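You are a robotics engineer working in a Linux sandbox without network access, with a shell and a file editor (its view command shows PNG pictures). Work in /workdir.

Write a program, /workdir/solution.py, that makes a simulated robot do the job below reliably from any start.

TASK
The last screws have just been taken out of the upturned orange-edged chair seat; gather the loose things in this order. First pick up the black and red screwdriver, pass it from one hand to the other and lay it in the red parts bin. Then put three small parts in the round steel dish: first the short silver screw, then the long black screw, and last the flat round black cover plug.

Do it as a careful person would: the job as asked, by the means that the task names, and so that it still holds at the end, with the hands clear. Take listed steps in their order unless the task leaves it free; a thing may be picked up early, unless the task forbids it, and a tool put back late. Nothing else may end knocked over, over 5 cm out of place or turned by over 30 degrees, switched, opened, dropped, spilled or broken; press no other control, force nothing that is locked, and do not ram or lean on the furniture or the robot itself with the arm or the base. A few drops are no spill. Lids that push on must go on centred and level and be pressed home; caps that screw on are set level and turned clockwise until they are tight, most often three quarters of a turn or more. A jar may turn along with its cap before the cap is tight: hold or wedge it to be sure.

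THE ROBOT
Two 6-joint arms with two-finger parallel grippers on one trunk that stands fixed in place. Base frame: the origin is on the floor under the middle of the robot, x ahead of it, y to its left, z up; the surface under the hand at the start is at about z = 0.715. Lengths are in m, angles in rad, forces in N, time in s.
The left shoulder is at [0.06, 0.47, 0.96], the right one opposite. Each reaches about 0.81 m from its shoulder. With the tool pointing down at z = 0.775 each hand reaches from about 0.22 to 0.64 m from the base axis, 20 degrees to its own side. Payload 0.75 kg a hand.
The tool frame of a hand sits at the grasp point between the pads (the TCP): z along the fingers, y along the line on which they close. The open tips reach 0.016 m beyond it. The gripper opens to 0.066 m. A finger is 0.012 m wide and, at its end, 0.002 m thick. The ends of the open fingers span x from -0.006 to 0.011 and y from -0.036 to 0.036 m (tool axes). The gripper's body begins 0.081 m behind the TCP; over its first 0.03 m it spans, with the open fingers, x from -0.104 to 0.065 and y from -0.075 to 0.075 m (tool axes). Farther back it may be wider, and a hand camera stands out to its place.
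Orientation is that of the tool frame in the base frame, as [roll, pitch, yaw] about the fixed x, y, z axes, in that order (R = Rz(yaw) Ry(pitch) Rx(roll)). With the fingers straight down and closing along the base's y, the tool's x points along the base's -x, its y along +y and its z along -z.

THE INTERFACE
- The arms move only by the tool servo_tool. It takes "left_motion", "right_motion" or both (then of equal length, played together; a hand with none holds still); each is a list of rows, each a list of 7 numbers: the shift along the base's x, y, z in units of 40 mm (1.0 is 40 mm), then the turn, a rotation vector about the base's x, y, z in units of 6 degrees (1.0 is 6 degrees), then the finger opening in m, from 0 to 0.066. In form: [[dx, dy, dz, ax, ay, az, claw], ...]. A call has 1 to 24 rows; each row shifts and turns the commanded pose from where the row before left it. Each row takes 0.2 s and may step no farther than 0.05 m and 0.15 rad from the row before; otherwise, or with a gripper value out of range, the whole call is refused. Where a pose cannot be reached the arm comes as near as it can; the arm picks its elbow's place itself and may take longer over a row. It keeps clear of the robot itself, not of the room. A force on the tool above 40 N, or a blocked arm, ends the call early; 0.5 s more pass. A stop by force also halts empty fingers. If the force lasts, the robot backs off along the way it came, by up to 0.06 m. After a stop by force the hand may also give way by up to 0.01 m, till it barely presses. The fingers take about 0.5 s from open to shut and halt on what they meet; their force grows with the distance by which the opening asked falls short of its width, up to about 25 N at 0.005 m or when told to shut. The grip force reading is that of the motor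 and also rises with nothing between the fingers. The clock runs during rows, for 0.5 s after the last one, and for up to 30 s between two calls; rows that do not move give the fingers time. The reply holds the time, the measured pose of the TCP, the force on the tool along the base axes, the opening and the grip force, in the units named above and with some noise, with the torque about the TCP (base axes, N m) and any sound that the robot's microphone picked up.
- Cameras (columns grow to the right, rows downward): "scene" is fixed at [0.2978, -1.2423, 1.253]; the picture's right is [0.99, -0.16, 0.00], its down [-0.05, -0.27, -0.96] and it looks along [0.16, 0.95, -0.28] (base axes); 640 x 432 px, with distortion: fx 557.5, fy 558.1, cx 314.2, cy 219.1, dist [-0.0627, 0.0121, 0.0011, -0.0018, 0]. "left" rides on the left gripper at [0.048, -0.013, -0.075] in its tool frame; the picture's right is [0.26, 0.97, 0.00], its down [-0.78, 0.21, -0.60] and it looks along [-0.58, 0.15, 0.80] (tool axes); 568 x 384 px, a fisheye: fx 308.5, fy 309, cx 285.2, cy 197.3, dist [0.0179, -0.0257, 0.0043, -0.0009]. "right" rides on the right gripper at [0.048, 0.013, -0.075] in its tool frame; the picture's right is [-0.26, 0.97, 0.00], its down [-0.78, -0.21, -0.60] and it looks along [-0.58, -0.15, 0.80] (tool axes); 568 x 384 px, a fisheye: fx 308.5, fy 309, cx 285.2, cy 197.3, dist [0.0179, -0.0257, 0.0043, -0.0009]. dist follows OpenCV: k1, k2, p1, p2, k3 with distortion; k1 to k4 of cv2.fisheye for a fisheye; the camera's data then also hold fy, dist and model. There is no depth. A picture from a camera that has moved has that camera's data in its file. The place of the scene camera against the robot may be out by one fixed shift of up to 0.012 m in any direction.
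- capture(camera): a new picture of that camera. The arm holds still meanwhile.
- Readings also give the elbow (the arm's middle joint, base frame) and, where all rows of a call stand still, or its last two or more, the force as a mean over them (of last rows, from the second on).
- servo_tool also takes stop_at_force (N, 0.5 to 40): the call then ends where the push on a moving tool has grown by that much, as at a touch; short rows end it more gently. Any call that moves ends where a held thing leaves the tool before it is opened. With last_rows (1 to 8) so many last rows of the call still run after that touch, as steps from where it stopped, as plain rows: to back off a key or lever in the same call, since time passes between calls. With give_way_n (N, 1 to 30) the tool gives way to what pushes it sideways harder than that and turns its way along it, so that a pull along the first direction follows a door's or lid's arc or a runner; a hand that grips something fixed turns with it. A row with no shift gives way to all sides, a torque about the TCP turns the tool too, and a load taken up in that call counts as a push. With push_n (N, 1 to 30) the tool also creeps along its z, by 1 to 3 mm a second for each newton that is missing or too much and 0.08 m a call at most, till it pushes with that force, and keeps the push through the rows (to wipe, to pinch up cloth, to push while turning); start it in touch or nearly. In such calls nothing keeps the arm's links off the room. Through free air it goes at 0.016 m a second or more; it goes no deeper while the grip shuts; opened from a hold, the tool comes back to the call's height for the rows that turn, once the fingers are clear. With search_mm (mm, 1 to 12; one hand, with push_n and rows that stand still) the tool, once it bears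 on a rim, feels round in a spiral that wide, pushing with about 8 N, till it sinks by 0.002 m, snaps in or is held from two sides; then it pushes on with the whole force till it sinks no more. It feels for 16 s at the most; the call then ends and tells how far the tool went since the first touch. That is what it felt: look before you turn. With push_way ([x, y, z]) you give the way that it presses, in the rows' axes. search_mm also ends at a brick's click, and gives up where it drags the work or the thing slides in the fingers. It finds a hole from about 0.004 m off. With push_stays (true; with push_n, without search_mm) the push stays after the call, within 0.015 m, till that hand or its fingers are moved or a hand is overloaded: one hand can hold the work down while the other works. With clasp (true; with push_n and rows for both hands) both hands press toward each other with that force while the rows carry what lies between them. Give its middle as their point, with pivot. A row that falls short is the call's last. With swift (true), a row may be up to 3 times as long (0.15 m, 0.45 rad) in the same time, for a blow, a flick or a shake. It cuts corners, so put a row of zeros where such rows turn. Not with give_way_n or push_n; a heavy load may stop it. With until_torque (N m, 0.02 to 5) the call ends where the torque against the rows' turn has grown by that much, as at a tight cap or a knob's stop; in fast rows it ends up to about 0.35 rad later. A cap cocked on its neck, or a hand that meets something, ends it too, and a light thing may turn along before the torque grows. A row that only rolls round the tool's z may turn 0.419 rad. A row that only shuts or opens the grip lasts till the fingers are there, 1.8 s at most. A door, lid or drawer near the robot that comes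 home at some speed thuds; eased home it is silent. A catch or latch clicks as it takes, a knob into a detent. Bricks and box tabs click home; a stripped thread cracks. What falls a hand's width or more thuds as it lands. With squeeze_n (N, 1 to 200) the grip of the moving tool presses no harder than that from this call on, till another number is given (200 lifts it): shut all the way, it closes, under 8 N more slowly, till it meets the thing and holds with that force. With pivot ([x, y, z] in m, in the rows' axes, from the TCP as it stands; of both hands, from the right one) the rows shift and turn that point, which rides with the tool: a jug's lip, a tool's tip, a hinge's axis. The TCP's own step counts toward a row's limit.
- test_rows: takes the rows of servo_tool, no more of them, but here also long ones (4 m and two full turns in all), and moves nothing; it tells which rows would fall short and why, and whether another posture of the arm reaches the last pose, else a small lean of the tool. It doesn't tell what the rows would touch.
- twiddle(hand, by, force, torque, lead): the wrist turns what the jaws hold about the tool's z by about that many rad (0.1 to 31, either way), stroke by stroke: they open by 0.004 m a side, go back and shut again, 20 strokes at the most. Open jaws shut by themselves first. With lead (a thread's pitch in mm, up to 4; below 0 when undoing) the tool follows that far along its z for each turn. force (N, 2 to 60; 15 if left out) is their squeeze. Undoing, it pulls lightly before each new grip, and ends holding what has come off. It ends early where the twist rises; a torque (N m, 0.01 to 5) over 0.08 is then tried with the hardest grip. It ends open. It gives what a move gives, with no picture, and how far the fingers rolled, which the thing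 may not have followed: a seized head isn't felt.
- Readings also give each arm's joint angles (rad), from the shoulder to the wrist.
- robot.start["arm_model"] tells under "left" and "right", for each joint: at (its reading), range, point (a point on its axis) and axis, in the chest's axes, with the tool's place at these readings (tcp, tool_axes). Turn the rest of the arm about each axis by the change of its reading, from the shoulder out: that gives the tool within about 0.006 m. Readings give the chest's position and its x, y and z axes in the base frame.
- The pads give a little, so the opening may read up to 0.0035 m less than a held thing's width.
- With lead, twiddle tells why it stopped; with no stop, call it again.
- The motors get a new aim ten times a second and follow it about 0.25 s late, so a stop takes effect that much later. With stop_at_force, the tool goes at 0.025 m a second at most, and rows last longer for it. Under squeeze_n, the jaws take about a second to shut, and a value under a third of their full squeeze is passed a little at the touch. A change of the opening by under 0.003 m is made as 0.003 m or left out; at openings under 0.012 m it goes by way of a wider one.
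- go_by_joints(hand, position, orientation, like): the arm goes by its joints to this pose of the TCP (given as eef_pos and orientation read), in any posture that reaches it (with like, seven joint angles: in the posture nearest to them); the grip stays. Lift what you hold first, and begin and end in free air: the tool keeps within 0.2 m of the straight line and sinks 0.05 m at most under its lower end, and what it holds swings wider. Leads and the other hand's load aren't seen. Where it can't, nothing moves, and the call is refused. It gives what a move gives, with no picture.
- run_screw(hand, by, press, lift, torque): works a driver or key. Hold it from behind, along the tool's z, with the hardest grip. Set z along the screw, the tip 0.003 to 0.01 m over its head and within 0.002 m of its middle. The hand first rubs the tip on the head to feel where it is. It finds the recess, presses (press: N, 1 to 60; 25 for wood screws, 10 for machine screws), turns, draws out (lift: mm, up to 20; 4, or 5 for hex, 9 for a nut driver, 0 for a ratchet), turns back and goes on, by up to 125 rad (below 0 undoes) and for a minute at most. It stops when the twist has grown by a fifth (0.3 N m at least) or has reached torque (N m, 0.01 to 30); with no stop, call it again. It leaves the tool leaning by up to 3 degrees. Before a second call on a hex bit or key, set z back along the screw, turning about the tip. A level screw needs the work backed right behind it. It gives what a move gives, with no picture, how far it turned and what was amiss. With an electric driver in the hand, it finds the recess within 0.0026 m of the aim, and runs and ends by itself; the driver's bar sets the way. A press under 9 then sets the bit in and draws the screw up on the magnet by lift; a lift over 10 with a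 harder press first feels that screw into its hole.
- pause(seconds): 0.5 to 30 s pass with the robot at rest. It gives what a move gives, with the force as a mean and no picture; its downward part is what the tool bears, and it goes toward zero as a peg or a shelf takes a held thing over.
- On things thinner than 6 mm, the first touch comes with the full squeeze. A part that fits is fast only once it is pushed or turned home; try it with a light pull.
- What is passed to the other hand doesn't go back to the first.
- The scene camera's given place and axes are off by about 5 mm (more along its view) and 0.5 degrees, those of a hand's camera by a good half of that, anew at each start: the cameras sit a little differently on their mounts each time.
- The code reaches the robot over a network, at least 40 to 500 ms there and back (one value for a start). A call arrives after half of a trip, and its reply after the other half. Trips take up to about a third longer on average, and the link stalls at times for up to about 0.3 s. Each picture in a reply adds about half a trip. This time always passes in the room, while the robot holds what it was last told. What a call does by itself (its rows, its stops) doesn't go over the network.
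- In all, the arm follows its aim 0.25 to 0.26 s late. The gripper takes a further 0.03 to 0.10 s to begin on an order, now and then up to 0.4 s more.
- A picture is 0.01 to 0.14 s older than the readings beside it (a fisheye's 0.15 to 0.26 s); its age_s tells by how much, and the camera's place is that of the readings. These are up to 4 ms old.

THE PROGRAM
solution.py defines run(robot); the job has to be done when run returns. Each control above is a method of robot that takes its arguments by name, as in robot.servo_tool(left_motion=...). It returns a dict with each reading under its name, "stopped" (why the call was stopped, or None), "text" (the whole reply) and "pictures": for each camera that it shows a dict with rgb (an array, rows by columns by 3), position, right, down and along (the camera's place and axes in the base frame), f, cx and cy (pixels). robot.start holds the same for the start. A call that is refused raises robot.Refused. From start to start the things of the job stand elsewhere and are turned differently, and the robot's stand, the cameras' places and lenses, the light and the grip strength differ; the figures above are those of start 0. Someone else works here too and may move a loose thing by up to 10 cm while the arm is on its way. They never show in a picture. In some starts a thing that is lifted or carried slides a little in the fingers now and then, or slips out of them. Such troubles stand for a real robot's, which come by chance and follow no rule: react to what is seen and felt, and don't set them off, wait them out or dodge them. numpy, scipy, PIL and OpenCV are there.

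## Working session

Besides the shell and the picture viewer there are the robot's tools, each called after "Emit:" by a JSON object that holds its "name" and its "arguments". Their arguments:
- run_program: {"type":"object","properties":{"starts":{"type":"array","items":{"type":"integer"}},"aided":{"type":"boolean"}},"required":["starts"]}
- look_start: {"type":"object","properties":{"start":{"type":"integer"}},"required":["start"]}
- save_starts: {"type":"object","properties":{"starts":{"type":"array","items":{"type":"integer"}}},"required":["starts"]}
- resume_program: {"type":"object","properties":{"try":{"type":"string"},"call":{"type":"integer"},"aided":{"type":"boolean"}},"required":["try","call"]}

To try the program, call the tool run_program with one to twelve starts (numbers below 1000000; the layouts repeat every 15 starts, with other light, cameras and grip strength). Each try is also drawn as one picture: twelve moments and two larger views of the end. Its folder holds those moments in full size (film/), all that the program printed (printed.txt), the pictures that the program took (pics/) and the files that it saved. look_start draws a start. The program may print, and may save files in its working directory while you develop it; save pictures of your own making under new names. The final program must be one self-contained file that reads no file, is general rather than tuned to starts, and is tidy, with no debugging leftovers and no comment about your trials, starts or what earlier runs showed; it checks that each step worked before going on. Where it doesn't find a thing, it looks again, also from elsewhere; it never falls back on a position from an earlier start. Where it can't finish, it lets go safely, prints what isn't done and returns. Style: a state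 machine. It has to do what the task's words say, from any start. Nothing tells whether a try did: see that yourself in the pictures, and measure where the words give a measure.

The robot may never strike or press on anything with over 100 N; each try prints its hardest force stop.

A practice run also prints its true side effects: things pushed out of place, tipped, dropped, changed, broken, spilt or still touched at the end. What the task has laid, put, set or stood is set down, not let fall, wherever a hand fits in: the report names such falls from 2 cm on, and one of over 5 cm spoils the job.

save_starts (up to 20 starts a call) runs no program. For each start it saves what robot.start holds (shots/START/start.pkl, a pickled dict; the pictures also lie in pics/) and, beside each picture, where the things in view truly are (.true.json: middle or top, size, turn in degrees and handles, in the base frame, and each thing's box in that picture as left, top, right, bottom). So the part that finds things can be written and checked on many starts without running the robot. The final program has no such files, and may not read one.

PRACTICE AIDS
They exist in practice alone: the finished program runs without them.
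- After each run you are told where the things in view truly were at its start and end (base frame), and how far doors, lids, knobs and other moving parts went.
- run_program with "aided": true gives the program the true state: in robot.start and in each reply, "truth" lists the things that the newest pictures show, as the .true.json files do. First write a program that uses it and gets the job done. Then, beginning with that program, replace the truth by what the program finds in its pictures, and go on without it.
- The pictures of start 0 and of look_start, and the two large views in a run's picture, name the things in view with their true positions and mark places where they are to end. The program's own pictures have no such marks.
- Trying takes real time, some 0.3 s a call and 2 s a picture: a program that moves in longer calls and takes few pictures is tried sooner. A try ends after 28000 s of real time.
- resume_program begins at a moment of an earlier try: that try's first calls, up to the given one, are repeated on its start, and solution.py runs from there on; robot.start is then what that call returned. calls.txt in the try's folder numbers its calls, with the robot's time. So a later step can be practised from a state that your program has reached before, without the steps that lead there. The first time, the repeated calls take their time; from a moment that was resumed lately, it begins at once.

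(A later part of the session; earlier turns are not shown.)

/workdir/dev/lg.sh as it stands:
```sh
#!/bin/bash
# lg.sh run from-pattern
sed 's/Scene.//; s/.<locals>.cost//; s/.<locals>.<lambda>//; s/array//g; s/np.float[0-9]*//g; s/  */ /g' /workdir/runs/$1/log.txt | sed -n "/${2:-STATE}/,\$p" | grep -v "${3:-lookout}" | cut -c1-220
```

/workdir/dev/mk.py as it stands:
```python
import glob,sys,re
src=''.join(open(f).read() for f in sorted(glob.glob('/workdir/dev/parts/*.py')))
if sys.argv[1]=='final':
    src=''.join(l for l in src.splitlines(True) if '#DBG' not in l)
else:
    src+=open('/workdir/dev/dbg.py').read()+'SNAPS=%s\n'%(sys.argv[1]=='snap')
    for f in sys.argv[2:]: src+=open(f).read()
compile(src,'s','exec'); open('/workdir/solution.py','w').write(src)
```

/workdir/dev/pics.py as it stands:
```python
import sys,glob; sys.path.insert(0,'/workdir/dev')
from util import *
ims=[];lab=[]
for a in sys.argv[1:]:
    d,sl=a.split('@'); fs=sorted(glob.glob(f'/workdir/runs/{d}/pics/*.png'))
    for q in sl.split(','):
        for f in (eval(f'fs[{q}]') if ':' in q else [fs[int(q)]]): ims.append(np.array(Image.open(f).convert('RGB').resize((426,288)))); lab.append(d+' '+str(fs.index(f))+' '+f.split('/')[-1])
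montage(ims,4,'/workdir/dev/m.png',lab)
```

Emit:
{"name": "run_program", "arguments": {"starts": [118,133,148]}}

```text
start 118: the program ran to its end; ended at 457 s after 150 calls; force stops 0; side effects: none; picture: runs/050_start118/film.png
truly, at the start (base frame, m): cross-head screwdriver middle [0.557, 0.268, 0.808], turned -172.0 degrees; parts bin middle [0.639, -0.237, 0.777], turned 139.0 degrees; short screw middle [0.391, 0.2, 0.802], turned -90.0 degrees; parts dish middle [0.32, -0.159, 0.727], turned 67.0 degrees; long screw middle [0.41, 0.08, 0.8], turned -90.0 degrees; cover plug middle [0.268, 0.033, 0.719], turned -166.0 degrees; front left wheel pair middle [0.4, 0.918, 0.964], turned to 0.0 degrees (shut 0.0, open 360.0); castor middle [0.423, 0.934, 0.965], turned -70.0 degrees; castor middle [0.343, 1.025, 0.965], turned -120.0 degrees; front right wheel pair middle [0.316, 1.032, 0.964], turned to 0.0 degrees (shut 0.0, open 360.0); washer middle [0.291, -0.25, 0.716], turned -90.0 degrees; front right castor hole middle [0.637, 0.903, 0.981], turned to 0.0 degrees (shut 0.0, open 360.0)
truly, at the end (base frame, m): cross-head screwdriver middle [0.633, -0.276, 0.792], turned -132.0 degrees; parts bin middle [0.64, -0.236, 0.778], turned 139.0 degrees; short screw middle [0.363, -0.171, 0.727], turned -93.0 degrees; parts dish middle [0.321, -0.161, 0.727], turned 67.0 degrees; long screw middle [0.307, -0.144, 0.724], turned -19.0 degrees; cover plug middle [0.327, -0.179, 0.723], turned 172.0 degrees; washer middle [0.291, -0.25, 0.716], turned -90.0 degrees; chair seat middle [0.575, 0.21, 0.763], turned -90.0 degrees; seat plate middle [0.645, -0.635, 0.746], turned -90.0 degrees
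truly, parts that move: front left wheel pair turns from 0 (shut) to 360 (open) degrees: 0 at the start, 0 to 0 on the way, 0 at the end; front right wheel pair turns from 0 (shut) to 360 (open) degrees: 0 at the start, 0 to 0 on the way, 0 at the end; front right castor hole turns from 0 (shut) to 360 (open) degrees: 0 at the start, 0 to 0 on the way, 0 at the end; front left plate hole slides from 0 (shut) to 0 (open) mm: -0 at the start, -0.1 to -0 on the way, -0.1 at the end; front right plate hole slides from 0 (shut) to 0 (open) mm: -0 at the start, -0.1 to -0 on the way, -0.1 at the end; front left armrest hole slides from 0 (shut) to 0 (open) mm: -0 at the start, -0.2 to -0 on the way, -0.2 at the end; back right armrest hole slides from 0 (shut) to 0 (open) mm: -0 at the start, -0.1 to -0 on the way, -0.1 at the end; front right armrest hole slides from 0 (shut) to 0 (open) mm: -0 at the start, -0.2 to -0 on the way, -0.2 at the end
All put away.

start 133: the program ran to its end; ended at 408 s after 153 calls; force stops 0; side effects: none; picture: runs/050_start133/film.png
truly, at the start (base frame, m): cross-head screwdriver middle [0.557, 0.268, 0.808], turned -172.0 degrees; parts bin middle [0.639, -0.237, 0.777], turned 138.0 degrees; short screw middle [0.391, 0.2, 0.802], turned -90.0 degrees; parts dish middle [0.32, -0.159, 0.727], turned 67.0 degrees; long screw middle [0.41, 0.08, 0.8], turned -90.0 degrees; cover plug middle [0.268, 0.033, 0.719], turned -167.0 degrees; front left wheel pair middle [0.4, 0.918, 0.964], turned to 0.0 degrees (shut 0.0, open 360.0); castor middle [0.423, 0.933, 0.965], turned -70.0 degrees; washer middle [0.291, -0.25, 0.716], turned -90.0 degrees; castor middle [0.343, 1.025, 0.965], turned -120.0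 degrees; front right wheel pair middle [0.316, 1.032, 0.964], turned to 0.0 degrees (shut 0.0, open 360.0); front right castor hole middle [0.637, 0.903, 0.981], turned to 0.0 degrees (shut 0.0, open 360.0); front right armrest hole middle [0.349, 0.104, 0.787], slid to -0.0 (shut 0.0, open 0.0)
truly, at the end (base frame, m): cross-head screwdriver middle [0.637, -0.269, 0.79], turned -132.0 degrees; parts bin middle [0.64, -0.236, 0.778], turned 139.0 degrees; short screw middle [0.346, -0.133, 0.724], turned -57.0 degrees; parts dish middle [0.319, -0.161, 0.727], turned 67.0 degrees; long screw middle [0.301, -0.143, 0.724], turned -15.0 degrees; cover plug middle [0.338, -0.165, 0.723], turned 163.0 degrees; washer middle [0.291, -0.25, 0.716], turned -90.0 degrees; chair seat middle [0.575, 0.21, 0.763], turned -90.0 degrees; seat plate middle [0.645, -0.635, 0.746], turned -90.0 degrees
truly, parts that move: front left wheel pair turns from 0 (shut) to 360 (open) degrees: 0 at the start, 0 to 0 on the way, 0 at the end; front right wheel pair turns from 0 (shut) to 360 (open) degrees: 0 at the start, 0 to 0 on the way, 0 at the end; front right castor hole turns from 0 (shut) to 360 (open) degrees: 0 at the start, 0 to 0 on the way, 0 at the end; front right armrest hole slides from 0 (shut) to 0 (open) mm: -0 at the start, -0.1 to -0 on the way, -0.1 at the end; front left plate hole slides from 0 (shut) to 0 (open) mm: -0 at the start, -0.1 to -0 on the way, -0.1 at the end; front right plate hole slides from 0 (shut) to 0 (open) mm: -0 at the start, -0.1 to -0 on the way, -0.1 at the end; front left armrest hole slides from 0 (shut) to 0 (open) mm: -0 at the start, -0.1 to -0 on the way, -0.1 at the end; back right armrest hole slides from 0 (shut) to 0 (open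) mm: -0 at the start, -0.1 to -0 on the way, -0.1 at the end
All put away.

start 148: the program ran to its end; ended at 415 s after 151 calls; force stops 0; side effects: none; picture: runs/050_start148/film.png
truly, at the start (base frame, m): cross-head screwdriver middle [0.557, 0.268, 0.808], turned -172.0 degrees; parts bin middle [0.639, -0.237, 0.777], turned 139.0 degrees; short screw middle [0.391, 0.2, 0.802], turned -90.0 degrees; parts dish middle [0.32, -0.159, 0.727], turned 67.0 degrees; long screw middle [0.41, 0.08, 0.8], turned -90.0 degrees; cover plug middle [0.268, 0.033, 0.719], turned -166.0 degrees; front left wheel pair middle [0.4, 0.918, 0.964], turned to 0.0 degrees (shut 0.0, open 360.0); castor middle [0.423, 0.934, 0.965], turned -70.0 degrees; castor middle [0.343, 1.025, 0.965], turned -120.0 degrees; front right wheel pair middle [0.316, 1.032, 0.964], turned to 0.0 degrees (shut 0.0, open 360.0); front right castor hole middle [0.637, 0.903, 0.981], turned to 0.0 degrees (shut 0.0, open 360.0); washer middle [0.291, -0.25, 0.716], turned -90.0 degrees
truly, at the end (base frame, m): cross-head screwdriver middle [0.635, -0.273, 0.791], turned -130.0 degrees; parts bin middle [0.64, -0.236, 0.778], turned 139.0 degrees; short screw middle [0.349, -0.13, 0.725], turned -47.0 degrees; parts dish middle [0.319, -0.161, 0.727], turned 68.0 degrees; long screw middle [0.309, -0.154, 0.724], turned -79.0 degrees; cover plug middle [0.327, -0.181, 0.723], turned 165.0 degrees; washer middle [0.291, -0.25, 0.716], turned -90.0 degrees; chair seat middle [0.575, 0.21, 0.763], turned -90.0 degrees; seat plate middle [0.645, -0.635, 0.746], turned -90.0 degrees
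truly, parts that move: front left wheel pair turns from 0 (shut) to 360 (open) degrees: 0 at the start, 0 to 0 on the way, 0 at the end; front right wheel pair turns from 0 (shut) to 360 (open) degrees: 0 at the start, 0 to 0 on the way, 0 at the end; front right castor hole turns from 0 (shut) to 360 (open) degrees: 0 at the start, 0 to 0 on the way, 0 at the end; front left plate hole slides from 0 (shut) to 0 (open) mm: -0 at the start, -0 to -0 on the way, -0 at the end; front right plate hole slides from 0 (shut) to 0 (open) mm: -0 at the start, -0 to -0 on the way, -0 at the end; front left armrest hole slides from 0 (shut) to 0 (open) mm: -0 at the start, -0 to -0 on the way, -0 at the end; back right armrest hole slides from 0 (shut) to 0 (open) mm: -0 at the start, -0 to -0 on the way, -0 at the end; front right armrest hole slides from 0 (shut) to 0 (open) mm: -0 at the start, -0 to -0 on the way, -0 at the end
All put away.
```

```bash
cd /workdir/dev && python mk.py final && md5sum ../solution.py; for r in $(ls ../runs | tail -3); do echo == $r; ./lg.sh $r STATE | grep "neck_grip\|\] sag\|arc err\|TROUBLE\|!!"; done
```

```text
4ce1715c3a01fa53e00b5127f84d1a7c  ../solution.py
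== 050_start118
[33 97] cheapest neck_grip 0.11 [0.699 1.047 0.019 0.156 0.059 0.02 0. 0.497] 8176
[54 211] sag [0.0528 0.0252 0.0138]
[56 215] sag [0.0541 0.0259 0.0124]
[58 222] arc err [-0.0221 -1.1989 -0.5505] 11
[59 224] arc err [ 0.9895 -1.9673 4.1981] 5
== 050_start133
[33 85] cheapest neck_grip 0.11 [0.692 1.067 0.017 0.156 0.022 0.021 0. 0.506] 8176
[53 190] sag [0.1092 0.0338 0.0056]
[55 193] sag [0.1127 0.0334 0.0047]
[57 199] arc err [-0.4577 -0.4067 -0.0962] 21
[58 200] arc err [1.8056 0.1341 2.7435] 15
[59 202] arc err [ 1.8949 -0.9197 1.192 ] 2
== 050_start148
[34 90] cheapest neck_grip 0.1 [0.679 1.006 0.018 0.156 0.035 0.02 0. 0.502] 7168
[54 195] sag [-0.0044 0.0326 0.0002]
[56 199] sag [-0.0043 0.0328 -0. ]
[58 205] arc err [ 1.0111 -2.8322 -0.5989] 11
[59 207] arc err [ 1.0936 -2.4993 1.4413] 3
```

Emit:
{"name": "run_program", "arguments": {"starts": [155,156,157,158,159,160,161,162,163,164,165,166]}}

```text
start 155: the program ran to its end; ended at 373 s after 128 calls; force stops 0; side effects: none; picture: runs/051_start155/film.png
truly, at the start (base frame, m): cross-head screwdriver middle [0.566, 0.157, 0.808], turned -172.0 degrees; parts bin middle [0.691, -0.323, 0.777], turned -39.0 degrees; short screw middle [0.4, 0.089, 0.802], turned -90.0 degrees; parts dish middle [0.345, -0.258, 0.727], turned 138.0 degrees; long screw middle [0.419, -0.031, 0.8], turned -90.0 degrees; cover plug middle [0.282, -0.014, 0.719], turned 44.0 degrees; front left wheel pair middle [0.35, 0.868, 0.964], turned to 0.0 degrees (shut 0.0, open 360.0); castor middle [0.373, 0.884, 0.965], turned -70.0 degrees; castor middle [0.293, 0.975, 0.965], turned -120.0 degrees; front right wheel pair middle [0.266, 0.982, 0.964], turned to 0.0 degrees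 (shut 0.0, open 360.0); washer middle [0.3, -0.361, 0.716], turned -90.0 degrees
truly, at the end (base frame, m): cross-head screwdriver middle [0.672, -0.346, 0.762], turned -144.0 degrees; parts bin middle [0.691, -0.323, 0.778], turned -39.0 degrees; short screw middle [0.317, -0.273, 0.724], turned -44.0 degrees; parts dish middle [0.341, -0.251, 0.727], turned 136.0 degrees; long screw middle [0.364, -0.266, 0.724], turned -57.0 degrees; cover plug middle [0.349, -0.232, 0.723], turned 83.0 degrees; washer middle [0.3, -0.361, 0.716], turned -90.0 degrees; back left armrest hole middle [0.522, 0.261, 0.787], slid to -0.0001 (shut 0.0, open 0.0); seat plate middle [0.595, -0.685, 0.746], turned -90.0 degrees; tilt tension knob middle [0.647, -0.685, 0.764], turned to 0.0 degrees (shut 0.0, open 720.0)
truly, parts that move: front left wheel pair turns from 0 (shut) to 360 (open) degrees: 0 at the start, 0 to 0 on the way, 0 at the end; front right wheel pair turns from 0 (shut) to 360 (open) degrees: 0 at the start, 0 to 0 on the way, 0 at the end; front right armrest hole slides from 0 (shut) to 0 (open) mm: -0 at the start, -0.1 to -0 on the way, -0.1 at the end; front left plate hole slides from 0 (shut) to 0 (open) mm: -0 at the start, -0.1 to -0 on the way, -0.1 at the end; front left armrest hole slides from 0 (shut) to 0 (open) mm: -0 at the start, -0 to -0 on the way, -0 at the end; front right plate hole slides from 0 (shut) to 0 (open) mm: -0 at the start, -0.1 to -0 on the way, -0.1 at the end; back right armrest hole slides from 0 (shut) to 0 (open) mm: -0 at the start, -0.1 to -0 on the way, -0.1 at the end; back left armrest hole slides from 0 (shut) to 0 (open) mm: -0 at the start, -0.1 to -0 on the way, -0.1 at the end
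All put away.

start 156: the program ran to its end; ended at 540 s after 181 calls; force stops 0; side effects: none; picture: runs/051_start156/film.png
truly, at the start (base frame, m): cross-head screwdriver middle [0.716, 0.268, 0.808], turned -172.0 degrees; parts bin middle [0.713, -0.304, 0.777], turned -89.0 degrees; short screw middle [0.55, 0.2, 0.802], turned -90.0 degrees; parts dish middle [0.467, -0.162, 0.727], turned 168.0 degrees; long screw middle [0.569, 0.08, 0.8], turned -90.0 degrees; cover plug middle [0.313, -0.102, 0.719], turned 15.0 degrees; front left wheel pair middle [0.4, 0.918, 0.964], turned to 0.0 degrees (shut 0.0, open 360.0); castor middle [0.423, 0.933, 0.965], turned -70.0 degrees; washer middle [0.45, -0.25, 0.716], turned -90.0 degrees; castor middle [0.343, 1.025, 0.965], turned -120.0 degrees; front right wheel pair middle [0.316, 1.032, 0.964], turned to 0.0 degrees (shut 0.0, open 360.0); front right castor hole middle [0.637, 0.903, 0.981], turned to 0.0 degrees (shut 0.0, open 360.0)
truly, at the end (base frame, m): cross-head screwdriver middle [0.664, -0.267, 0.809], turned 83.0 degrees; parts bin middle [0.713, -0.304, 0.778], turned -89.0 degrees; short screw middle [0.451, -0.171, 0.724], turned -66.0 degrees; parts dish middle [0.465, -0.163, 0.727], turned 169.0 degrees; long screw middle [0.478, -0.182, 0.724], turned 132.0 degrees; cover plug middle [0.478, -0.145, 0.723], turned -5.0 degrees; washer middle [0.45, -0.25, 0.716], turned -90.0 degrees; seat plate middle [0.645, -0.635, 0.746], turned -90.0 degrees
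truly, parts that move: front left wheel pair turns from 0 (shut) to 360 (open) degrees: 0 at the start, 0 to 0 on the way, 0 at the end; front right wheel pair turns from 0 (shut) to 360 (open) degrees: 0 at the start, 0 to 0 on the way, 0 at the end; front right castor hole turns from 0 (shut) to 360 (open) degrees: 0 at the start, 0 to 0 on the way, 0 at the end; front right armrest hole slides from 0 (shut) to 0 (open) mm: -0 at the start, -0.2 to -0 on the way, -0.2 at the end; front left armrest hole slides from 0 (shut) to 0 (open) mm: -0 at the start, -0.2 to -0 on the way, -0.2 at the end; tilt tension knob turns from 0 (shut) to 720 (open) degrees: 0 at the start, 0 to 0 on the way, 0 at the end; front left plate hole slides from 0 (shut) to 0 (open) mm: -0 at the start, -0.2 to -0 on the way, -0.2 at the end; front right plate hole slides from 0 (shut) to 0 (open) mm: -0 at the start, -0 to -0 on the way, -0 at the end
All put away.

start 157: the program ran to its end; ended at 426 s after 160 calls; force stops 0; side effects: none; picture: runs/051_start157/film.png
truly, at the start (base frame, m): cross-head screwdriver middle [0.58, 0.268, 0.808], turned -172.0 degrees; parts bin middle [0.625, -0.233, 0.777], turned -129.0 degrees; short screw middle [0.414, 0.2, 0.802], turned -90.0 degrees; parts dish middle [0.371, -0.132, 0.727], turned 90.0 degrees; long screw middle [0.433, 0.08, 0.8], turned -90.0 degrees; cover plug middle [0.251, -0.043, 0.719], turned 78.0 degrees; front left wheel pair middle [0.4, 0.918, 0.964], turned to 0.0 degrees (shut 0.0, open 360.0); castor middle [0.343, 1.025, 0.965], turned -120.0 degrees; front right wheel pair middle [0.316, 1.032, 0.964], turned to 0.0 degrees (shut 0.0, open 360.0); front right castor hole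 middle [0.637, 0.903, 0.981], turned to 0.0 degrees (shut 0.0, open 360.0); washer middle [0.314, -0.25, 0.716], turned -90.0 degrees
truly, at the end (base frame, m): cross-head screwdriver middle [0.663, -0.25, 0.794], turned -37.0 degrees; parts bin middle [0.625, -0.233, 0.778], turned -129.0 degrees; short screw middle [0.382, -0.1, 0.724], turned 117.0 degrees; parts dish middle [0.369, -0.131, 0.727], turned 90.0 degrees; long screw middle [0.357, -0.139, 0.724], turned -88.0 degrees; cover plug middle [0.394, -0.129, 0.723], turned 87.0 degrees; washer middle [0.314, -0.25, 0.716], turned -90.0 degrees; chair seat middle [0.598, 0.21, 0.763], turned -90.0 degrees; seat plate middle [0.645, -0.635, 0.746], turned -90.0 degrees
truly, parts that move: front left wheel pair turns from 0 (shut) to 360 (open) degrees: 0 at the start, 0 to 0 on the way, 0 at the end; front right wheel pair turns from 0 (shut) to 360 (open) degrees: 0 at the start, 0 to 0 on the way, 0 at the end; front right castor hole turns from 0 (shut) to 360 (open) degrees: 0 at the start, 0 to 0 on the way, 0 at the end; front left plate hole slides from 0 (shut) to 0 (open) mm: -0 at the start, -0.1 to -0 on the way, -0.1 at the end; front right plate hole slides from 0 (shut) to 0 (open) mm: -0 at the start, -0.1 to -0 on the way, -0.1 at the end; front left armrest hole slides from 0 (shut) to 0 (open) mm: -0 at the start, -0.2 to -0 on the way, -0.2 at the end; back right armrest hole slides from 0 (shut) to 0 (open) mm: -0 at the start, -0 to -0 on the way, -0 at the end; front right armrest hole slides from 0 (shut) to 0 (open) mm: -0 at the start, -0.2 to -0 on the way, -0.2 at the end
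All put away.

start 158: the program ran to its end; ended at 438 s after 163 calls; force stops 0; side effects: none; picture: runs/051_start158/film.png
truly, at the start (base frame, m): cross-head screwdriver middle [0.616, 0.22, 0.808], turned -172.0 degrees; parts bin middle [0.73, -0.208, 0.777], turned -66.0 degrees; short screw middle [0.45, 0.152, 0.802], turned -90.0 degrees; parts dish middle [0.432, -0.198, 0.727], turned -21.0 degrees; long screw middle [0.469, 0.032, 0.8], turned -90.0 degrees; cover plug middle [0.322, -0.221, 0.719], turned 174.0 degrees; front left wheel pair middle [0.4, 0.918, 0.964], turned to 0.0 degrees (shut 0.0, open 360.0); castor middle [0.423, 0.933, 0.965], turned -70.0 degrees; front right castor hole middle [0.637, 0.903, 0.981], turned to 0.0 degrees (shut 0.0, open 360.0); washer middle [0.35, -0.298, 0.716], turned -90.0 degrees; castor middle [0.343, 1.025, 0.965], turned -120.0 degrees; front right wheel pair middle [0.316, 1.032, 0.964], turned to 0.0 degrees (shut 0.0, open 360.0)
truly, at the end (base frame, m): cross-head screwdriver middle [0.686, -0.261, 0.806], turned -57.0 degrees; parts bin middle [0.73, -0.208, 0.778], turned -66.0 degrees; short screw middle [0.426, -0.218, 0.727], turned -134.0 degrees; parts dish middle [0.432, -0.2, 0.727], turned -22.0 degrees; long screw middle [0.454, -0.193, 0.724], turned -35.0 degrees; cover plug middle [0.417, -0.188, 0.723], turned 172.0 degrees; washer middle [0.35, -0.298, 0.716], turned -90.0 degrees; seat plate middle [0.645, -0.635, 0.746], turned -90.0 degrees
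truly, parts that move: front left wheel pair turns from 0 (shut) to 360 (open) degrees: 0 at the start, 0 to 0 on the way, 0 at the end; front right castor hole turns from 0 (shut) to 360 (open) degrees: 0 at the start, 0 to 0 on the way, 0 at the end; front right wheel pair turns from 0 (shut) to 360 (open) degrees: 0 at the start, 0 to 0 on the way, 0 at the end; front left armrest hole slides from 0 (shut) to 0 (open) mm: -0 at the start, -0.2 to -0 on the way, -0.2 at the end; front right plate hole slides from 0 (shut) to 0 (open) mm: -0 at the start, -0.2 to -0 on the way, -0.2 at the end; front right armrest hole slides from 0 (shut) to 0 (open) mm: -0 at the start, -0.2 to -0 on the way, -0.2 at the end; back right armrest hole slides from 0 (shut) to 0 (open) mm: -0 at the start, -0.2 to -0 on the way, -0.2 at the end; front left plate hole slides from 0 (shut) to 0 (open) mm: -0 at the start, -0.2 to -0 on the way, -0.2 at the end
All put away.

start 159: the program ran to its end; ended at 923 s after 338 calls; force stops 0; side effects: none; picture: runs/051_start159/film.png
truly, at the start (base frame, m): cross-head screwdriver middle [0.616, 0.071, 0.808], turned -172.0 degrees; parts bin middle [0.603, -0.369, 0.777], turned 163.0 degrees; short screw middle [0.45, 0.003, 0.802], turned -90.0 degrees; parts dish middle [0.4, -0.338, 0.727], turned -59.0 degrees; long screw middle [0.469, -0.117, 0.8], turned -90.0 degrees; cover plug middle [0.284, -0.248, 0.719], turned 73.0 degrees; front left wheel pair middle [0.4, 0.918, 0.964], turned to 0.0 degrees (shut 0.0, open 360.0); washer middle [0.35, -0.447, 0.716], turned -90.0 degrees; castor middle [0.423, 0.934, 0.965], turned -70.0 degrees; front right castor hole middle [0.637, 0.903, 0.981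], turned to 0.0 degrees (shut 0.0, open 360.0)
truly, at the end (base frame, m): cross-head screwdriver middle [0.607, -0.355, 0.76], turned 77.0 degrees; parts bin middle [0.603, -0.369, 0.778], turned 163.0 degrees; short screw middle [0.44, -0.322, 0.727], turned -17.0 degrees; parts dish middle [0.4, -0.338, 0.727], turned -59.0 degrees; long screw middle [0.469, -0.117, 0.8], turned -90.0 degrees; cover plug middle [0.284, -0.248, 0.719], turned 73.0 degrees; washer middle [0.35, -0.447, 0.716], turned -90.0 degrees; seat plate middle [0.645, -0.635, 0.746], turned -90.0 degrees
truly, parts that move: front left wheel pair turns from 0 (shut) to 360 (open) degrees: 0 at the start, 0 to 0 on the way, 0 at the end; front right castor hole turns from 0 (shut) to 360 (open) degrees: 0 at the start, 0 to 0 on the way, 0 at the end; front left plate hole slides from 0 (shut) to 0 (open) mm: -0 at the start, -0.2 to -0 on the way, -0.2 at the end; front left armrest hole slides from 0 (shut) to 0 (open) mm: -0 at the start, -0.2 to -0 on the way, -0.2 at the end; front right plate hole slides from 0 (shut) to 0 (open) mm: -0 at the start, -0.2 to -0 on the way, -0.2 at the end; front right armrest hole slides from 0 (shut) to 0 (open) mm: -0 at the start, -0.2 to -0 on the way, -0.2 at the end; tilt tension knob turns from 0 (shut) to 720 (open) degrees: 0 at the start, 0 to 0 on the way, 0 at the end; back left armrest hole slides from 0 (shut) to 0 (open) mm: -0 at the start, -0.2 to -0 on the way, -0.2 at the end
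check_part: the short silver screw is not in the dish
find_part: the short silver screw is not in sight
check_part: the short silver screw is not in the dish
find_part: the short silver screw is not in sight
check_part: the short silver screw is not in the dish
find_part: the short silver screw is not in sight
check_part: the short silver screw is not in the dish
find_part: the short silver screw is not in sight
Not put away: short silver screw, long black screw, cover plug

start 160: the program ran to its end; ended at 499 s after 175 calls; force stops 0; side effects: none; picture: runs/051_start160/film.png
truly, at the start (base frame, m): cross-head screwdriver middle [0.566, 0.304, 0.808], turned -172.0 degrees; parts bin middle [0.677, -0.263, 0.777], turned 30.0 degrees; short screw middle [0.4, 0.236, 0.802], turned -90.0 degrees; parts dish middle [0.378, -0.121, 0.727], turned -84.0 degrees; long screw middle [0.419, 0.116, 0.8], turned -90.0 degrees; cover plug middle [0.222, -0.02, 0.719], turned -83.0 degrees; front left wheel pair middle [0.35, 0.918, 0.964], turned to 0.0 degrees (shut 0.0, open 360.0); castor middle [0.373, 0.934, 0.965], turned -70.0 degrees; front right castor hole middle [0.587, 0.903, 0.981], turned to 0.0 degrees (shut 0.0, open 360.0); castor middle [0.293, 1.025, 0.965], turned -120.0 degrees; front right wheel pair middle [0.266, 1.032, 0.964], turned to 0.0 degrees (shut 0.0, open 360.0); washer middle [0.3, -0.214, 0.716], turned -90.0 degrees; front left armrest hole middle [0.358, 0.352, 0.787], slid to -0.0 (shut 0.0, open 0.0)
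truly, at the end (base frame, m): cross-head screwdriver middle [0.689, -0.208, 0.81], turned 28.0 degrees; parts bin middle [0.677, -0.263, 0.778], turned 30.0 degrees; short screw middle [0.362, -0.109, 0.724], turned -123.0 degrees; parts dish middle [0.378, -0.121, 0.727], turned -84.0 degrees; long screw middle [0.395, -0.13, 0.724], turned 140.0 degrees; cover plug middle [0.364, -0.143, 0.723], turned -53.0 degrees; washer middle [0.3, -0.214, 0.716], turned -90.0 degrees; seat plate middle [0.595, -0.635, 0.746], turned -90.0 degrees; chair seat middle [0.584, 0.246, 0.763], turned -90.0 degrees; tilt tension knob middle [0.647, -0.635, 0.764], turned to 0.0 degrees (shut 0.0, open 720.0)
truly, parts that move: front left wheel pair turns from 0 (shut) to 360 (open) degrees: 0 at the start, 0 to 0 on the way, 0 at the end; front right castor hole turns from 0 (shut) to 360 (open) degrees: 0 at the start, 0 to 0 on the way, 0 at the end; front right wheel pair turns from 0 (shut) to 360 (open) degrees: 0 at the start, 0 to 0 on the way, 0 at the end; front left armrest hole slides from 0 (shut) to 0 (open) mm: -0 at the start, -0.1 to -0 on the way, -0.1 at the end; front right armrest hole slides from 0 (shut) to 0 (open) mm: -0 at the start, -0.1 to -0 on the way, -0.1 at the end; front left plate hole slides from 0 (shut) to 0 (open) mm: -0 at the start, -0.1 to -0 on the way, -0.1 at the end; front right plate hole slides from 0 (shut) to 0 (open) mm: -0 at the start, -0.1 to -0 on the way, -0.1 at the end; back right armrest hole slides from 0 (shut) to 0 (open) mm: -0 at the start, -0.1 to -0 on the way, -0.1 at the end
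All put away.

start 161: the program ran to its end; ended at 400 s after 147 calls; force stops 0; side effects: none; picture: runs/051_start161/film.png
truly, at the start (base frame, m): cross-head screwdriver middle [0.573, 0.268, 0.808], turned -172.0 degrees; parts bin middle [0.556, -0.228, 0.777], turned -173.0 degrees; short screw middle [0.407, 0.2, 0.802], turned -90.0 degrees; parts dish middle [0.366, -0.168, 0.727], turned -83.0 degrees; long screw middle [0.426, 0.08, 0.8], turned -90.0 degrees; cover plug middle [0.259, -0.151, 0.719], turned 38.0 degrees; front right armrest hole middle [0.365, 0.104, 0.787], slid to -0.0 (shut 0.0, open 0.0); washer middle [0.307, -0.25, 0.716], turned -90.0 degrees
truly, at the end (base frame, m): cross-head screwdriver middle [0.556, -0.213, 0.76], turned 100.0 degrees; parts bin middle [0.557, -0.227, 0.778], turned -173.0 degrees; short screw middle [0.406, -0.153, 0.727], turned -15.0 degrees; parts dish middle [0.367, -0.167, 0.727], turned -83.0 degrees; long screw middle [0.369, -0.205, 0.724], turned -93.0 degrees; cover plug middle [0.36, -0.147, 0.723], turned 41.0 degrees; washer middle [0.307, -0.25, 0.716], turned -90.0 degrees; seat plate middle [0.645, -0.635, 0.746], turned -90.0 degrees; chair seat middle [0.591, 0.21, 0.763], turned -90.0 degrees
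truly, parts that move: front right armrest hole slides from 0 (shut) to 0 (open) mm: -0 at the start, -0.1 to -0 on the way, -0.1 at the end; front left plate hole slides from 0 (shut) to 0 (open) mm: -0 at the start, -0.1 to -0 on the way, -0.1 at the end; front right plate hole slides from 0 (shut) to 0 (open) mm: -0 at the start, -0.1 to -0 on the way, -0.1 at the end; front left armrest hole slides from 0 (shut) to 0 (open) mm: -0 at the start, -0.1 to -0 on the way, -0.1 at the end; back right armrest hole slides from 0 (shut) to 0 (open) mm: -0 at the start, -0.1 to -0 on the way, -0.1 at the end; back left armrest hole slides from 0 (shut) to 0 (open) mm: -0 at the start, -0.1 to -0 on the way, -0.1 at the end; tilt tension knob turns from 0 (shut) to 720 (open) degrees: 0 at the start, 0 to 0 on the way, 0 at the end; back right plate hole slides from 0 (shut) to 0 (open) mm: -0 at the start, -0.1 to -0 on the way, -0.1 at the end
lay_part: the right arm stopped short (stopped in row 6 (right hand): the held thing left the tool; the commanded pose is now the measured one)
All put away.

start 162: the program ran to its end; ended at 527 s after 169 calls; force stops 0; side effects: none; picture: runs/051_start162/film.png
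truly, at the start (base frame, m): cross-head screwdriver middle [0.534, 0.268, 0.808], turned -172.0 degrees; parts bin middle [0.602, -0.271, 0.777], turned -171.0 degrees; short screw middle [0.368, 0.2, 0.802], turned -90.0 degrees; parts dish middle [0.39, -0.213, 0.727], turned -55.0 degrees; long screw middle [0.387, 0.08, 0.8], turned -90.0 degrees; cover plug middle [0.229, 0.05, 0.719], turned 177.0 degrees; washer middle [0.268, -0.25, 0.716], turned -90.0 degrees
truly, at the end (base frame, m): cross-head screwdriver middle [0.626, -0.305, 0.793], turned -82.0 degrees; parts bin middle [0.603, -0.269, 0.778], turned -171.0 degrees; short screw middle [0.41, -0.216, 0.724], turned -135.0 degrees; parts dish middle [0.39, -0.213, 0.727], turned -55.0 degrees; long screw middle [0.385, -0.229, 0.724], turned -104.0 degrees; cover plug middle [0.378, -0.198, 0.723], turned 109.0 degrees; washer middle [0.268, -0.25, 0.716], turned -90.0 degrees; seat plate middle [0.595, -0.635, 0.746], turned -90.0 degrees; tilt tension knob middle [0.647, -0.635, 0.764], turned to 0.0 degrees (shut 0.0, open 720.0); chair seat middle [0.552, 0.21, 0.763], turned -90.0 degrees
truly, parts that move: front left wheel pair turns from 0 (shut) to 360 (open) degrees: 0 at the start, 0 to 0 on the way, 0 at the end; tilt tension knob turns from 0 (shut) to 720 (open) degrees: 0 at the start, 0 to 0 on the way, 0 at the end; front right armrest hole slides from 0 (shut) to 0 (open) mm: -0 at the start, -0.1 to -0 on the way, -0.1 at the end; front left plate hole slides from 0 (shut) to 0 (open) mm: -0 at the start, -0.1 to -0 on the way, -0.1 at the end; front right plate hole slides from 0 (shut) to 0 (open) mm: -0 at the start, -0.1 to -0 on the way, -0.1 at the end; back right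 armrest hole slides from 0 (shut) to 0 (open) mm: -0 at the start, -0.1 to -0 on the way, -0.1 at the end; front left armrest hole slides from 0 (shut) to 0 (open) mm: -0 at the start, -0.1 to -0 on the way, -0.1 at the end; back left armrest hole slides from 0 (shut) to 0 (open) mm: -0 at the start, -0.1 to -0 on the way, -0.1 at the end
All put away.

start 163: the program ran to its end; ended at 404 s after 152 calls; force stops 0; side effects: none; picture: runs/051_start163/film.png
truly, at the start (base frame, m): cross-head screwdriver middle [0.557, 0.268, 0.808], turned -172.0 degrees; parts bin middle [0.639, -0.237, 0.777], turned 139.0 degrees; short screw middle [0.391, 0.2, 0.802], turned -90.0 degrees; parts dish middle [0.32, -0.159, 0.727], turned 67.0 degrees; long screw middle [0.41, 0.08, 0.8], turned -90.0 degrees; cover plug middle [0.268, 0.033, 0.719], turned -166.0 degrees; front left wheel pair middle [0.4, 0.918, 0.964], turned to 0.0 degrees (shut 0.0, open 360.0); castor middle [0.423, 0.934, 0.965], turned -70.0 degrees; castor middle [0.343, 1.025, 0.965], turned -120.0 degrees; front right wheel pair middle [0.316, 1.032, 0.964], turned to 0.0 degrees (shut 0.0, open 360.0); front right castor hole middle [0.637, 0.903, 0.981], turned to 0.0 degrees (shut 0.0, open 360.0); washer middle [0.291, -0.25, 0.716], turned -90.0 degrees
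truly, at the end (base frame, m): cross-head screwdriver middle [0.636, -0.269, 0.79], turned -134.0 degrees; parts bin middle [0.641, -0.236, 0.778], turned 139.0 degrees; short screw middle [0.355, -0.154, 0.724], turned 109.0 degrees; parts dish middle [0.319, -0.161, 0.727], turned 67.0 degrees; long screw middle [0.305, -0.151, 0.724], turned -33.0 degrees; cover plug middle [0.325, -0.181, 0.723], turned 178.0 degrees; washer middle [0.291, -0.25, 0.716], turned -90.0 degrees; chair seat middle [0.575, 0.21, 0.763], turned -90.0 degrees; seat plate middle [0.645, -0.635, 0.746], turned -90.0 degrees
truly, parts that move: front left wheel pair turns from 0 (shut) to 360 (open) degrees: 0 at the start, 0 to 0 on the way, 0 at the end; front right wheel pair turns from 0 (shut) to 360 (open) degrees: 0 at the start, 0 to 0 on the way, 0 at the end; front right castor hole turns from 0 (shut) to 360 (open) degrees: 0 at the start, 0 to 0 on the way, 0 at the end; front left plate hole slides from 0 (shut) to 0 (open) mm: -0 at the start, -0 to -0 on the way, -0 at the end; front right plate hole slides from 0 (shut) to 0 (open) mm: -0 at the start, -0 to -0 on the way, -0 at the end; front left armrest hole slides from 0 (shut) to 0 (open) mm: -0 at the start, -0 to -0 on the way, -0 at the end; back right armrest hole slides from 0 (shut) to 0 (open) mm: -0 at the start, -0 to -0 on the way, -0 at the end; front right armrest hole slides from 0 (shut) to 0 (open) mm: -0 at the start, -0 to -0 on the way, -0 at the end
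All put away.

start 164: the program ran to its end; ended at 394 s after 143 calls; force stops 0; side effects: none; picture: runs/051_start164/film.png
truly, at the start (base frame, m): cross-head screwdriver middle [0.616, 0.143, 0.808], turned -172.0 degrees; parts bin middle [0.606, -0.389, 0.777], turned 57.0 degrees; short screw middle [0.45, 0.075, 0.802], turned -90.0 degrees; parts dish middle [0.383, -0.253, 0.727], turned -93.0 degrees; long screw middle [0.469, -0.045, 0.8], turned -90.0 degrees; cover plug middle [0.299, -0.134, 0.719], turned -163.0 degrees; front left wheel pair middle [0.4, 0.868, 0.964], turned to 0.0 degrees (shut 0.0, open 360.0); castor middle [0.423, 0.884, 0.965], turned -70.0 degrees; front right castor hole middle [0.637, 0.853, 0.981], turned to 0.0 degrees (shut 0.0, open 360.0); castor middle [0.343, 0.975, 0.965], turned -120.0 degrees; front right wheel pair middle [0.316, 0.982, 0.964], turned to 0.0 degrees (shut 0.0, open 360.0); washer middle [0.35, -0.375, 0.716], turned -90.0 degrees
truly, at the end (base frame, m): cross-head screwdriver middle [0.628, -0.393, 0.761], turned -43.0 degrees; parts bin middle [0.606, -0.389, 0.778], turned 57.0 degrees; short screw middle [0.362, -0.259, 0.727], turned -63.0 degrees; parts dish middle [0.383, -0.253, 0.727], turned -93.0 degrees; long screw middle [0.408, -0.255, 0.724], turned -63.0 degrees; cover plug middle [0.379, -0.233, 0.723], turned 174.0 degrees; washer middle [0.35, -0.375, 0.716], turned -90.0 degrees; back left armrest hole middle [0.572, 0.247, 0.787], slid to -0.0002 (shut 0.0, open 0.0); front left wheel pair middle [0.4, 0.868, 0.964], turned to 0.0 degrees (shut 0.0, open 360.0); castor middle [0.423, 0.884, 0.965], turned -70.0 degrees
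truly, parts that move: front left wheel pair turns from 0 (shut) to 360 (open) degrees: 0 at the start, 0 to 0 on the way, 0 at the end; front right castor hole turns from 0 (shut) to 360 (open) degrees: 0 at the start, 0 to 0 on the way, 0 at the end; front right wheel pair turns from 0 (shut) to 360 (open) degrees: 0 at the start, 0 to 0 on the way, 0 at the end; front left armrest hole slides from 0 (shut) to 0 (open) mm: -0 at the start, -0 to -0 on the way, -0 at the end; front left plate hole slides from 0 (shut) to 0 (open) mm: -0 at the start, -0.2 to -0 on the way, -0.2 at the end; front right plate hole slides from 0 (shut) to 0 (open) mm: -0 at the start, -0.2 to -0 on the way, -0.2 at the end; back right armrest hole slides from 0 (shut) to 0 (open) mm: -0 at the start, -0.2 to -0 on the way, -0.2 at the end; front right armrest hole slides from 0 (shut) to 0 (open) mm: -0 at the start, -0.2 to -0 on the way, -0.2 at the end
All put away.

start 165: the program ran to its end; ended at 408 s after 153 calls; force stops 0; side effects: none; picture: runs/051_start165/film.png
truly, at the start (base frame, m): cross-head screwdriver middle [0.61, 0.218, 0.808], turned -172.0 degrees; parts bin middle [0.678, -0.238, 0.777], turned -153.0 degrees; short screw middle [0.444, 0.15, 0.802], turned -90.0 degrees; parts dish middle [0.358, -0.21, 0.727], turned 178.0 degrees; long screw middle [0.463, 0.03, 0.8], turned -90.0 degrees; cover plug middle [0.323, -0.032, 0.719], turned -94.0 degrees; front left wheel pair middle [0.45, 0.868, 0.964], turned to 0.0 degrees (shut 0.0, open 360.0); castor middle [0.473, 0.883, 0.965], turned -70.0 degrees; front right wheel pair middle [0.366, 0.982, 0.964], turned to 0.0 degrees (shut 0.0, open 360.0); castor middle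 [0.393, 0.975, 0.965], turned -120.0 degrees; washer middle [0.344, -0.3, 0.716], turned -90.0 degrees; front right castor hole middle [0.687, 0.853, 0.981], turned to 0.0 degrees (shut 0.0, open 360.0)
truly, at the end (base frame, m): cross-head screwdriver middle [0.699, -0.187, 0.812], turned 34.0 degrees; parts bin middle [0.678, -0.238, 0.778], turned -153.0 degrees; short screw middle [0.376, -0.211, 0.727], turned -118.0 degrees; parts dish middle [0.358, -0.21, 0.727], turned 178.0 degrees; long screw middle [0.352, -0.222, 0.724], turned -88.0 degrees; cover plug middle [0.349, -0.194, 0.723], turned -110.0 degrees; washer middle [0.344, -0.3, 0.716], turned -90.0 degrees
truly, parts that move: front left wheel pair turns from 0 (shut) to 360 (open) degrees: 0 at the start, 0 to 0 on the way, 0 at the end; front right wheel pair turns from 0 (shut) to 360 (open) degrees: 0 at the start, 0 to 0 on the way, 0 at the end; front right castor hole turns from 0 (shut) to 360 (open) degrees: 0 at the start, 0 to 0 on the way, 0 at the end; front left armrest hole slides from 0 (shut) to 0 (open) mm: -0 at the start, -0.1 to -0 on the way, -0.1 at the end; front right plate hole slides from 0 (shut) to 0 (open) mm: -0 at the start, -0.1 to -0 on the way, -0.1 at the end; front right armrest hole slides from 0 (shut) to 0 (open) mm: -0 at the start, -0.1 to -0 on the way, -0.1 at the end; back right armrest hole slides from 0 (shut) to 0 (open) mm: -0 at the start, -0.1 to -0 on the way, -0.1 at the end; front left plate hole slides from 0 (shut) to 0 (open) mm: -0 at the start, -0.1 to -0 on the way, -0.1 at the end
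All put away.

start 166: the program ran to its end; ended at 437 s after 166 calls; force stops 0; side effects: none; picture: runs/051_start166/film.png
truly, at the start (base frame, m): cross-head screwdriver middle [0.616, 0.259, 0.808], turned -172.0 degrees; parts bin middle [0.767, -0.244, 0.777], turned 22.0 degrees; short screw middle [0.45, 0.191, 0.802], turned -90.0 degrees; parts dish middle [0.299, -0.155, 0.727], turned 31.0 degrees; long screw middle [0.469, 0.071, 0.8], turned -90.0 degrees; cover plug middle [0.25, 0.011, 0.719], turned 92.0 degrees; front left wheel pair middle [0.4, 1.018, 0.964], turned to 0.0 degrees (shut 0.0, open 360.0); castor middle [0.423, 1.034, 0.965], turned -70.0 degrees; washer middle [0.35, -0.259, 0.716], turned -90.0 degrees; front right castor hole middle [0.637, 1.003, 0.981], turned to 0.0 degrees (shut 0.0, open 360.0); castor middle [0.343, 1.125, 0.965], turned -120.0 degrees; front right wheel pair middle [0.316, 1.132, 0.964], turned to 0.0 degrees (shut 0.0, open 360.0)
truly, at the end (base frame, m): cross-head screwdriver middle [0.799, -0.212, 0.811], turned 12.0 degrees; parts bin middle [0.767, -0.244, 0.778], turned 22.0 degrees; short screw middle [0.303, -0.178, 0.727], turned -125.0 degrees; parts dish middle [0.298, -0.157, 0.727], turned 31.0 degrees; long screw middle [0.282, -0.139, 0.724], turned -15.0 degrees; cover plug middle [0.316, -0.146, 0.723], turned 83.0 degrees; washer middle [0.35, -0.259, 0.716], turned -90.0 degrees; seat plate middle [0.645, -0.535, 0.746], turned -90.0 degrees; tilt tension knob middle [0.697, -0.535, 0.764], turned to 0.0 degrees (shut 0.0, open 720.0); height lever middle [0.6, -0.716, 0.746], turned to -0.0 degrees (shut 0.0, open 6.0)
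truly, parts that move: front left wheel pair turns from 0 (shut) to 360 (open) degrees: 0 at the start, 0 to 0 on the way, 0 at the end; front right castor hole turns from 0 (shut) to 360 (open) degrees: 0 at the start, 0 to 0 on the way, 0 at the end; front right wheel pair turns from 0 (shut) to 360 (open) degrees: 0 at the start, 0 to 0 on the way, 0 at the end; tilt tension knob turns from 0 (shut) to 720 (open) degrees: 0 at the start, 0 to 0 on the way, 0 at the end; front right plate hole slides from 0 (shut) to 0 (open) mm: -0 at the start, -0 to -0 on the way, -0 at the end; front left armrest hole slides from 0 (shut) to 0 (open) mm: -0 at the start, -0.1 to -0 on the way, -0.1 at the end; front right armrest hole slides from 0 (shut) to 0 (open) mm: -0 at the start, -0.1 to -0 on the way, -0.1 at the end; front left plate hole slides from 0 (shut) to 0 (open) mm: -0 at the start, -0.1 to -0 on the way, -0.1 at the end
pick_part: the right fingers shut to 0 mm, which is no proper hold
All put away.
```

```bash
cd /workdir/dev && md5sum ../solution.py && cp ../solution.py final_b.py && sed -n '/^class Dish/,/^class Bin/p' parts/40_things.py | head -90; ls ../runs/051_start159/pics | grep png | sed -n 22,34p | tr '\n' ' '; python pics.py 051_start159@26:34
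```

```text
4ce1715c3a01fa53e00b5127f84d1a7c  ../solution.py
class Dish(namedtuple("Dish", "place score")):
    RIM, FLOOR, TOP, FLOOR_Z = 0.061, 0.045, TABLE_Z + 0.023, TABLE_Z + 0.002
    PITCH = 0.001

    @classmethod
    def sightings(cls, view, seat, known=None):
        """A circle of the rim's size where grey steel gives way to yellow wood; less will do at the known place."""
        sheet = view.sheet(view.target(TABLE_Z), 0.36, 0.0015, cls.TOP, coarsest=0.004)
        _, red, yellow = tints(sheet.rgb, 1.3)
        seen = morph(sheet.seen & seat.surface(view, sheet, 0.0) & (red < 0.6), cv2.MORPH_ERODE, 2)
        slopes = np.dstack(np.gradient(yellow))
        slopes *= (seen / np.hypot(length(slopes), 0.012))[..., None]
        offsets = np.dstack(np.mgrid[-45:46, -45:46]) * sheet.pitch
        ring = np.exp(-((length(offsets) - cls.RIM) / sheet.pitch) ** 2)

        def round_rim(image, weights):
            return cv2.filter2D(image, -1, ring * weights / ring.sum(), borderType=cv2.BORDER_CONSTANT)

        outward = sum(round_rim(slopes[..., k], offsets[..., k] / cls.RIM) for k in (0, 1))
        scores = outward / (round_rim(1.0 * seen, 0.8) + 0.2)
        if known:
            scores += 0.12 * (length((sheet.places() - known.place)[..., :2]) < 0.01)
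        _, best, _, spot = cv2.minMaxLoc(scores)
        return [cls(at_height(sheet.place(spot), cls.FLOOR_Z), best)] if best > 0.6 else []

    def contents(self, view):
        """The spots of the floor that something covers, one for each square of PITCH, from the dish's middle."""
        sheet = view.sheet(self.place, self.RIM, self.PITCH, self.FLOOR_Z)
        offsets = sheet.places() - self.place
        floor = sheet.seen & (length(offsets) < self.FLOOR - 0.003)
        rgb = np.where(floor[..., None], sheet.rgb, np.median(sheet.rgb[floor], axis=0)).astype(np.uint8)
        light, _, yellow = np.subtract(tints(rgb, 0.7), tints(cv2.medianBlur(rgb, 45)))
        marks = (light < -0.13) | (light > 0.3) | (yellow < -0.1)
        DBG.append((sheet.rgb,morph(morph(marks, cv2.MORPH_CLOSE, 3), cv2.MORPH_OPEN, 2)))  #DBG
        return offsets[morph(morph(marks, cv2.MORPH_CLOSE, 3), cv2.MORPH_OPEN, 2)]

    def spans(self, place):
        return length((place - self.place)[:2]) < self.RIM

    def distance(self, points):
        """Distance to the sloping wall."""
        offset = np.c_[length((points - self.place)[:, :2]) - self.FLOOR, points[:, 2] - self.FLOOR_Z]
        wall = np.array([self.RIM - self.FLOOR, self.TOP - self.FLOOR_Z])
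        return length(offset - np.clip(offset @ wall / (wall @ wall), 0, 1)[:, None] * wall)


class Bin(namedtuple("Bin", "frame maps")):
088_scene.png 089_right.png 091_right.png 102_right.png 105_right.png 107_right.png 109_right.png 117_right.png 125_right.png 127_right.png 129_right.png 132_right.png 135_right.png 
```

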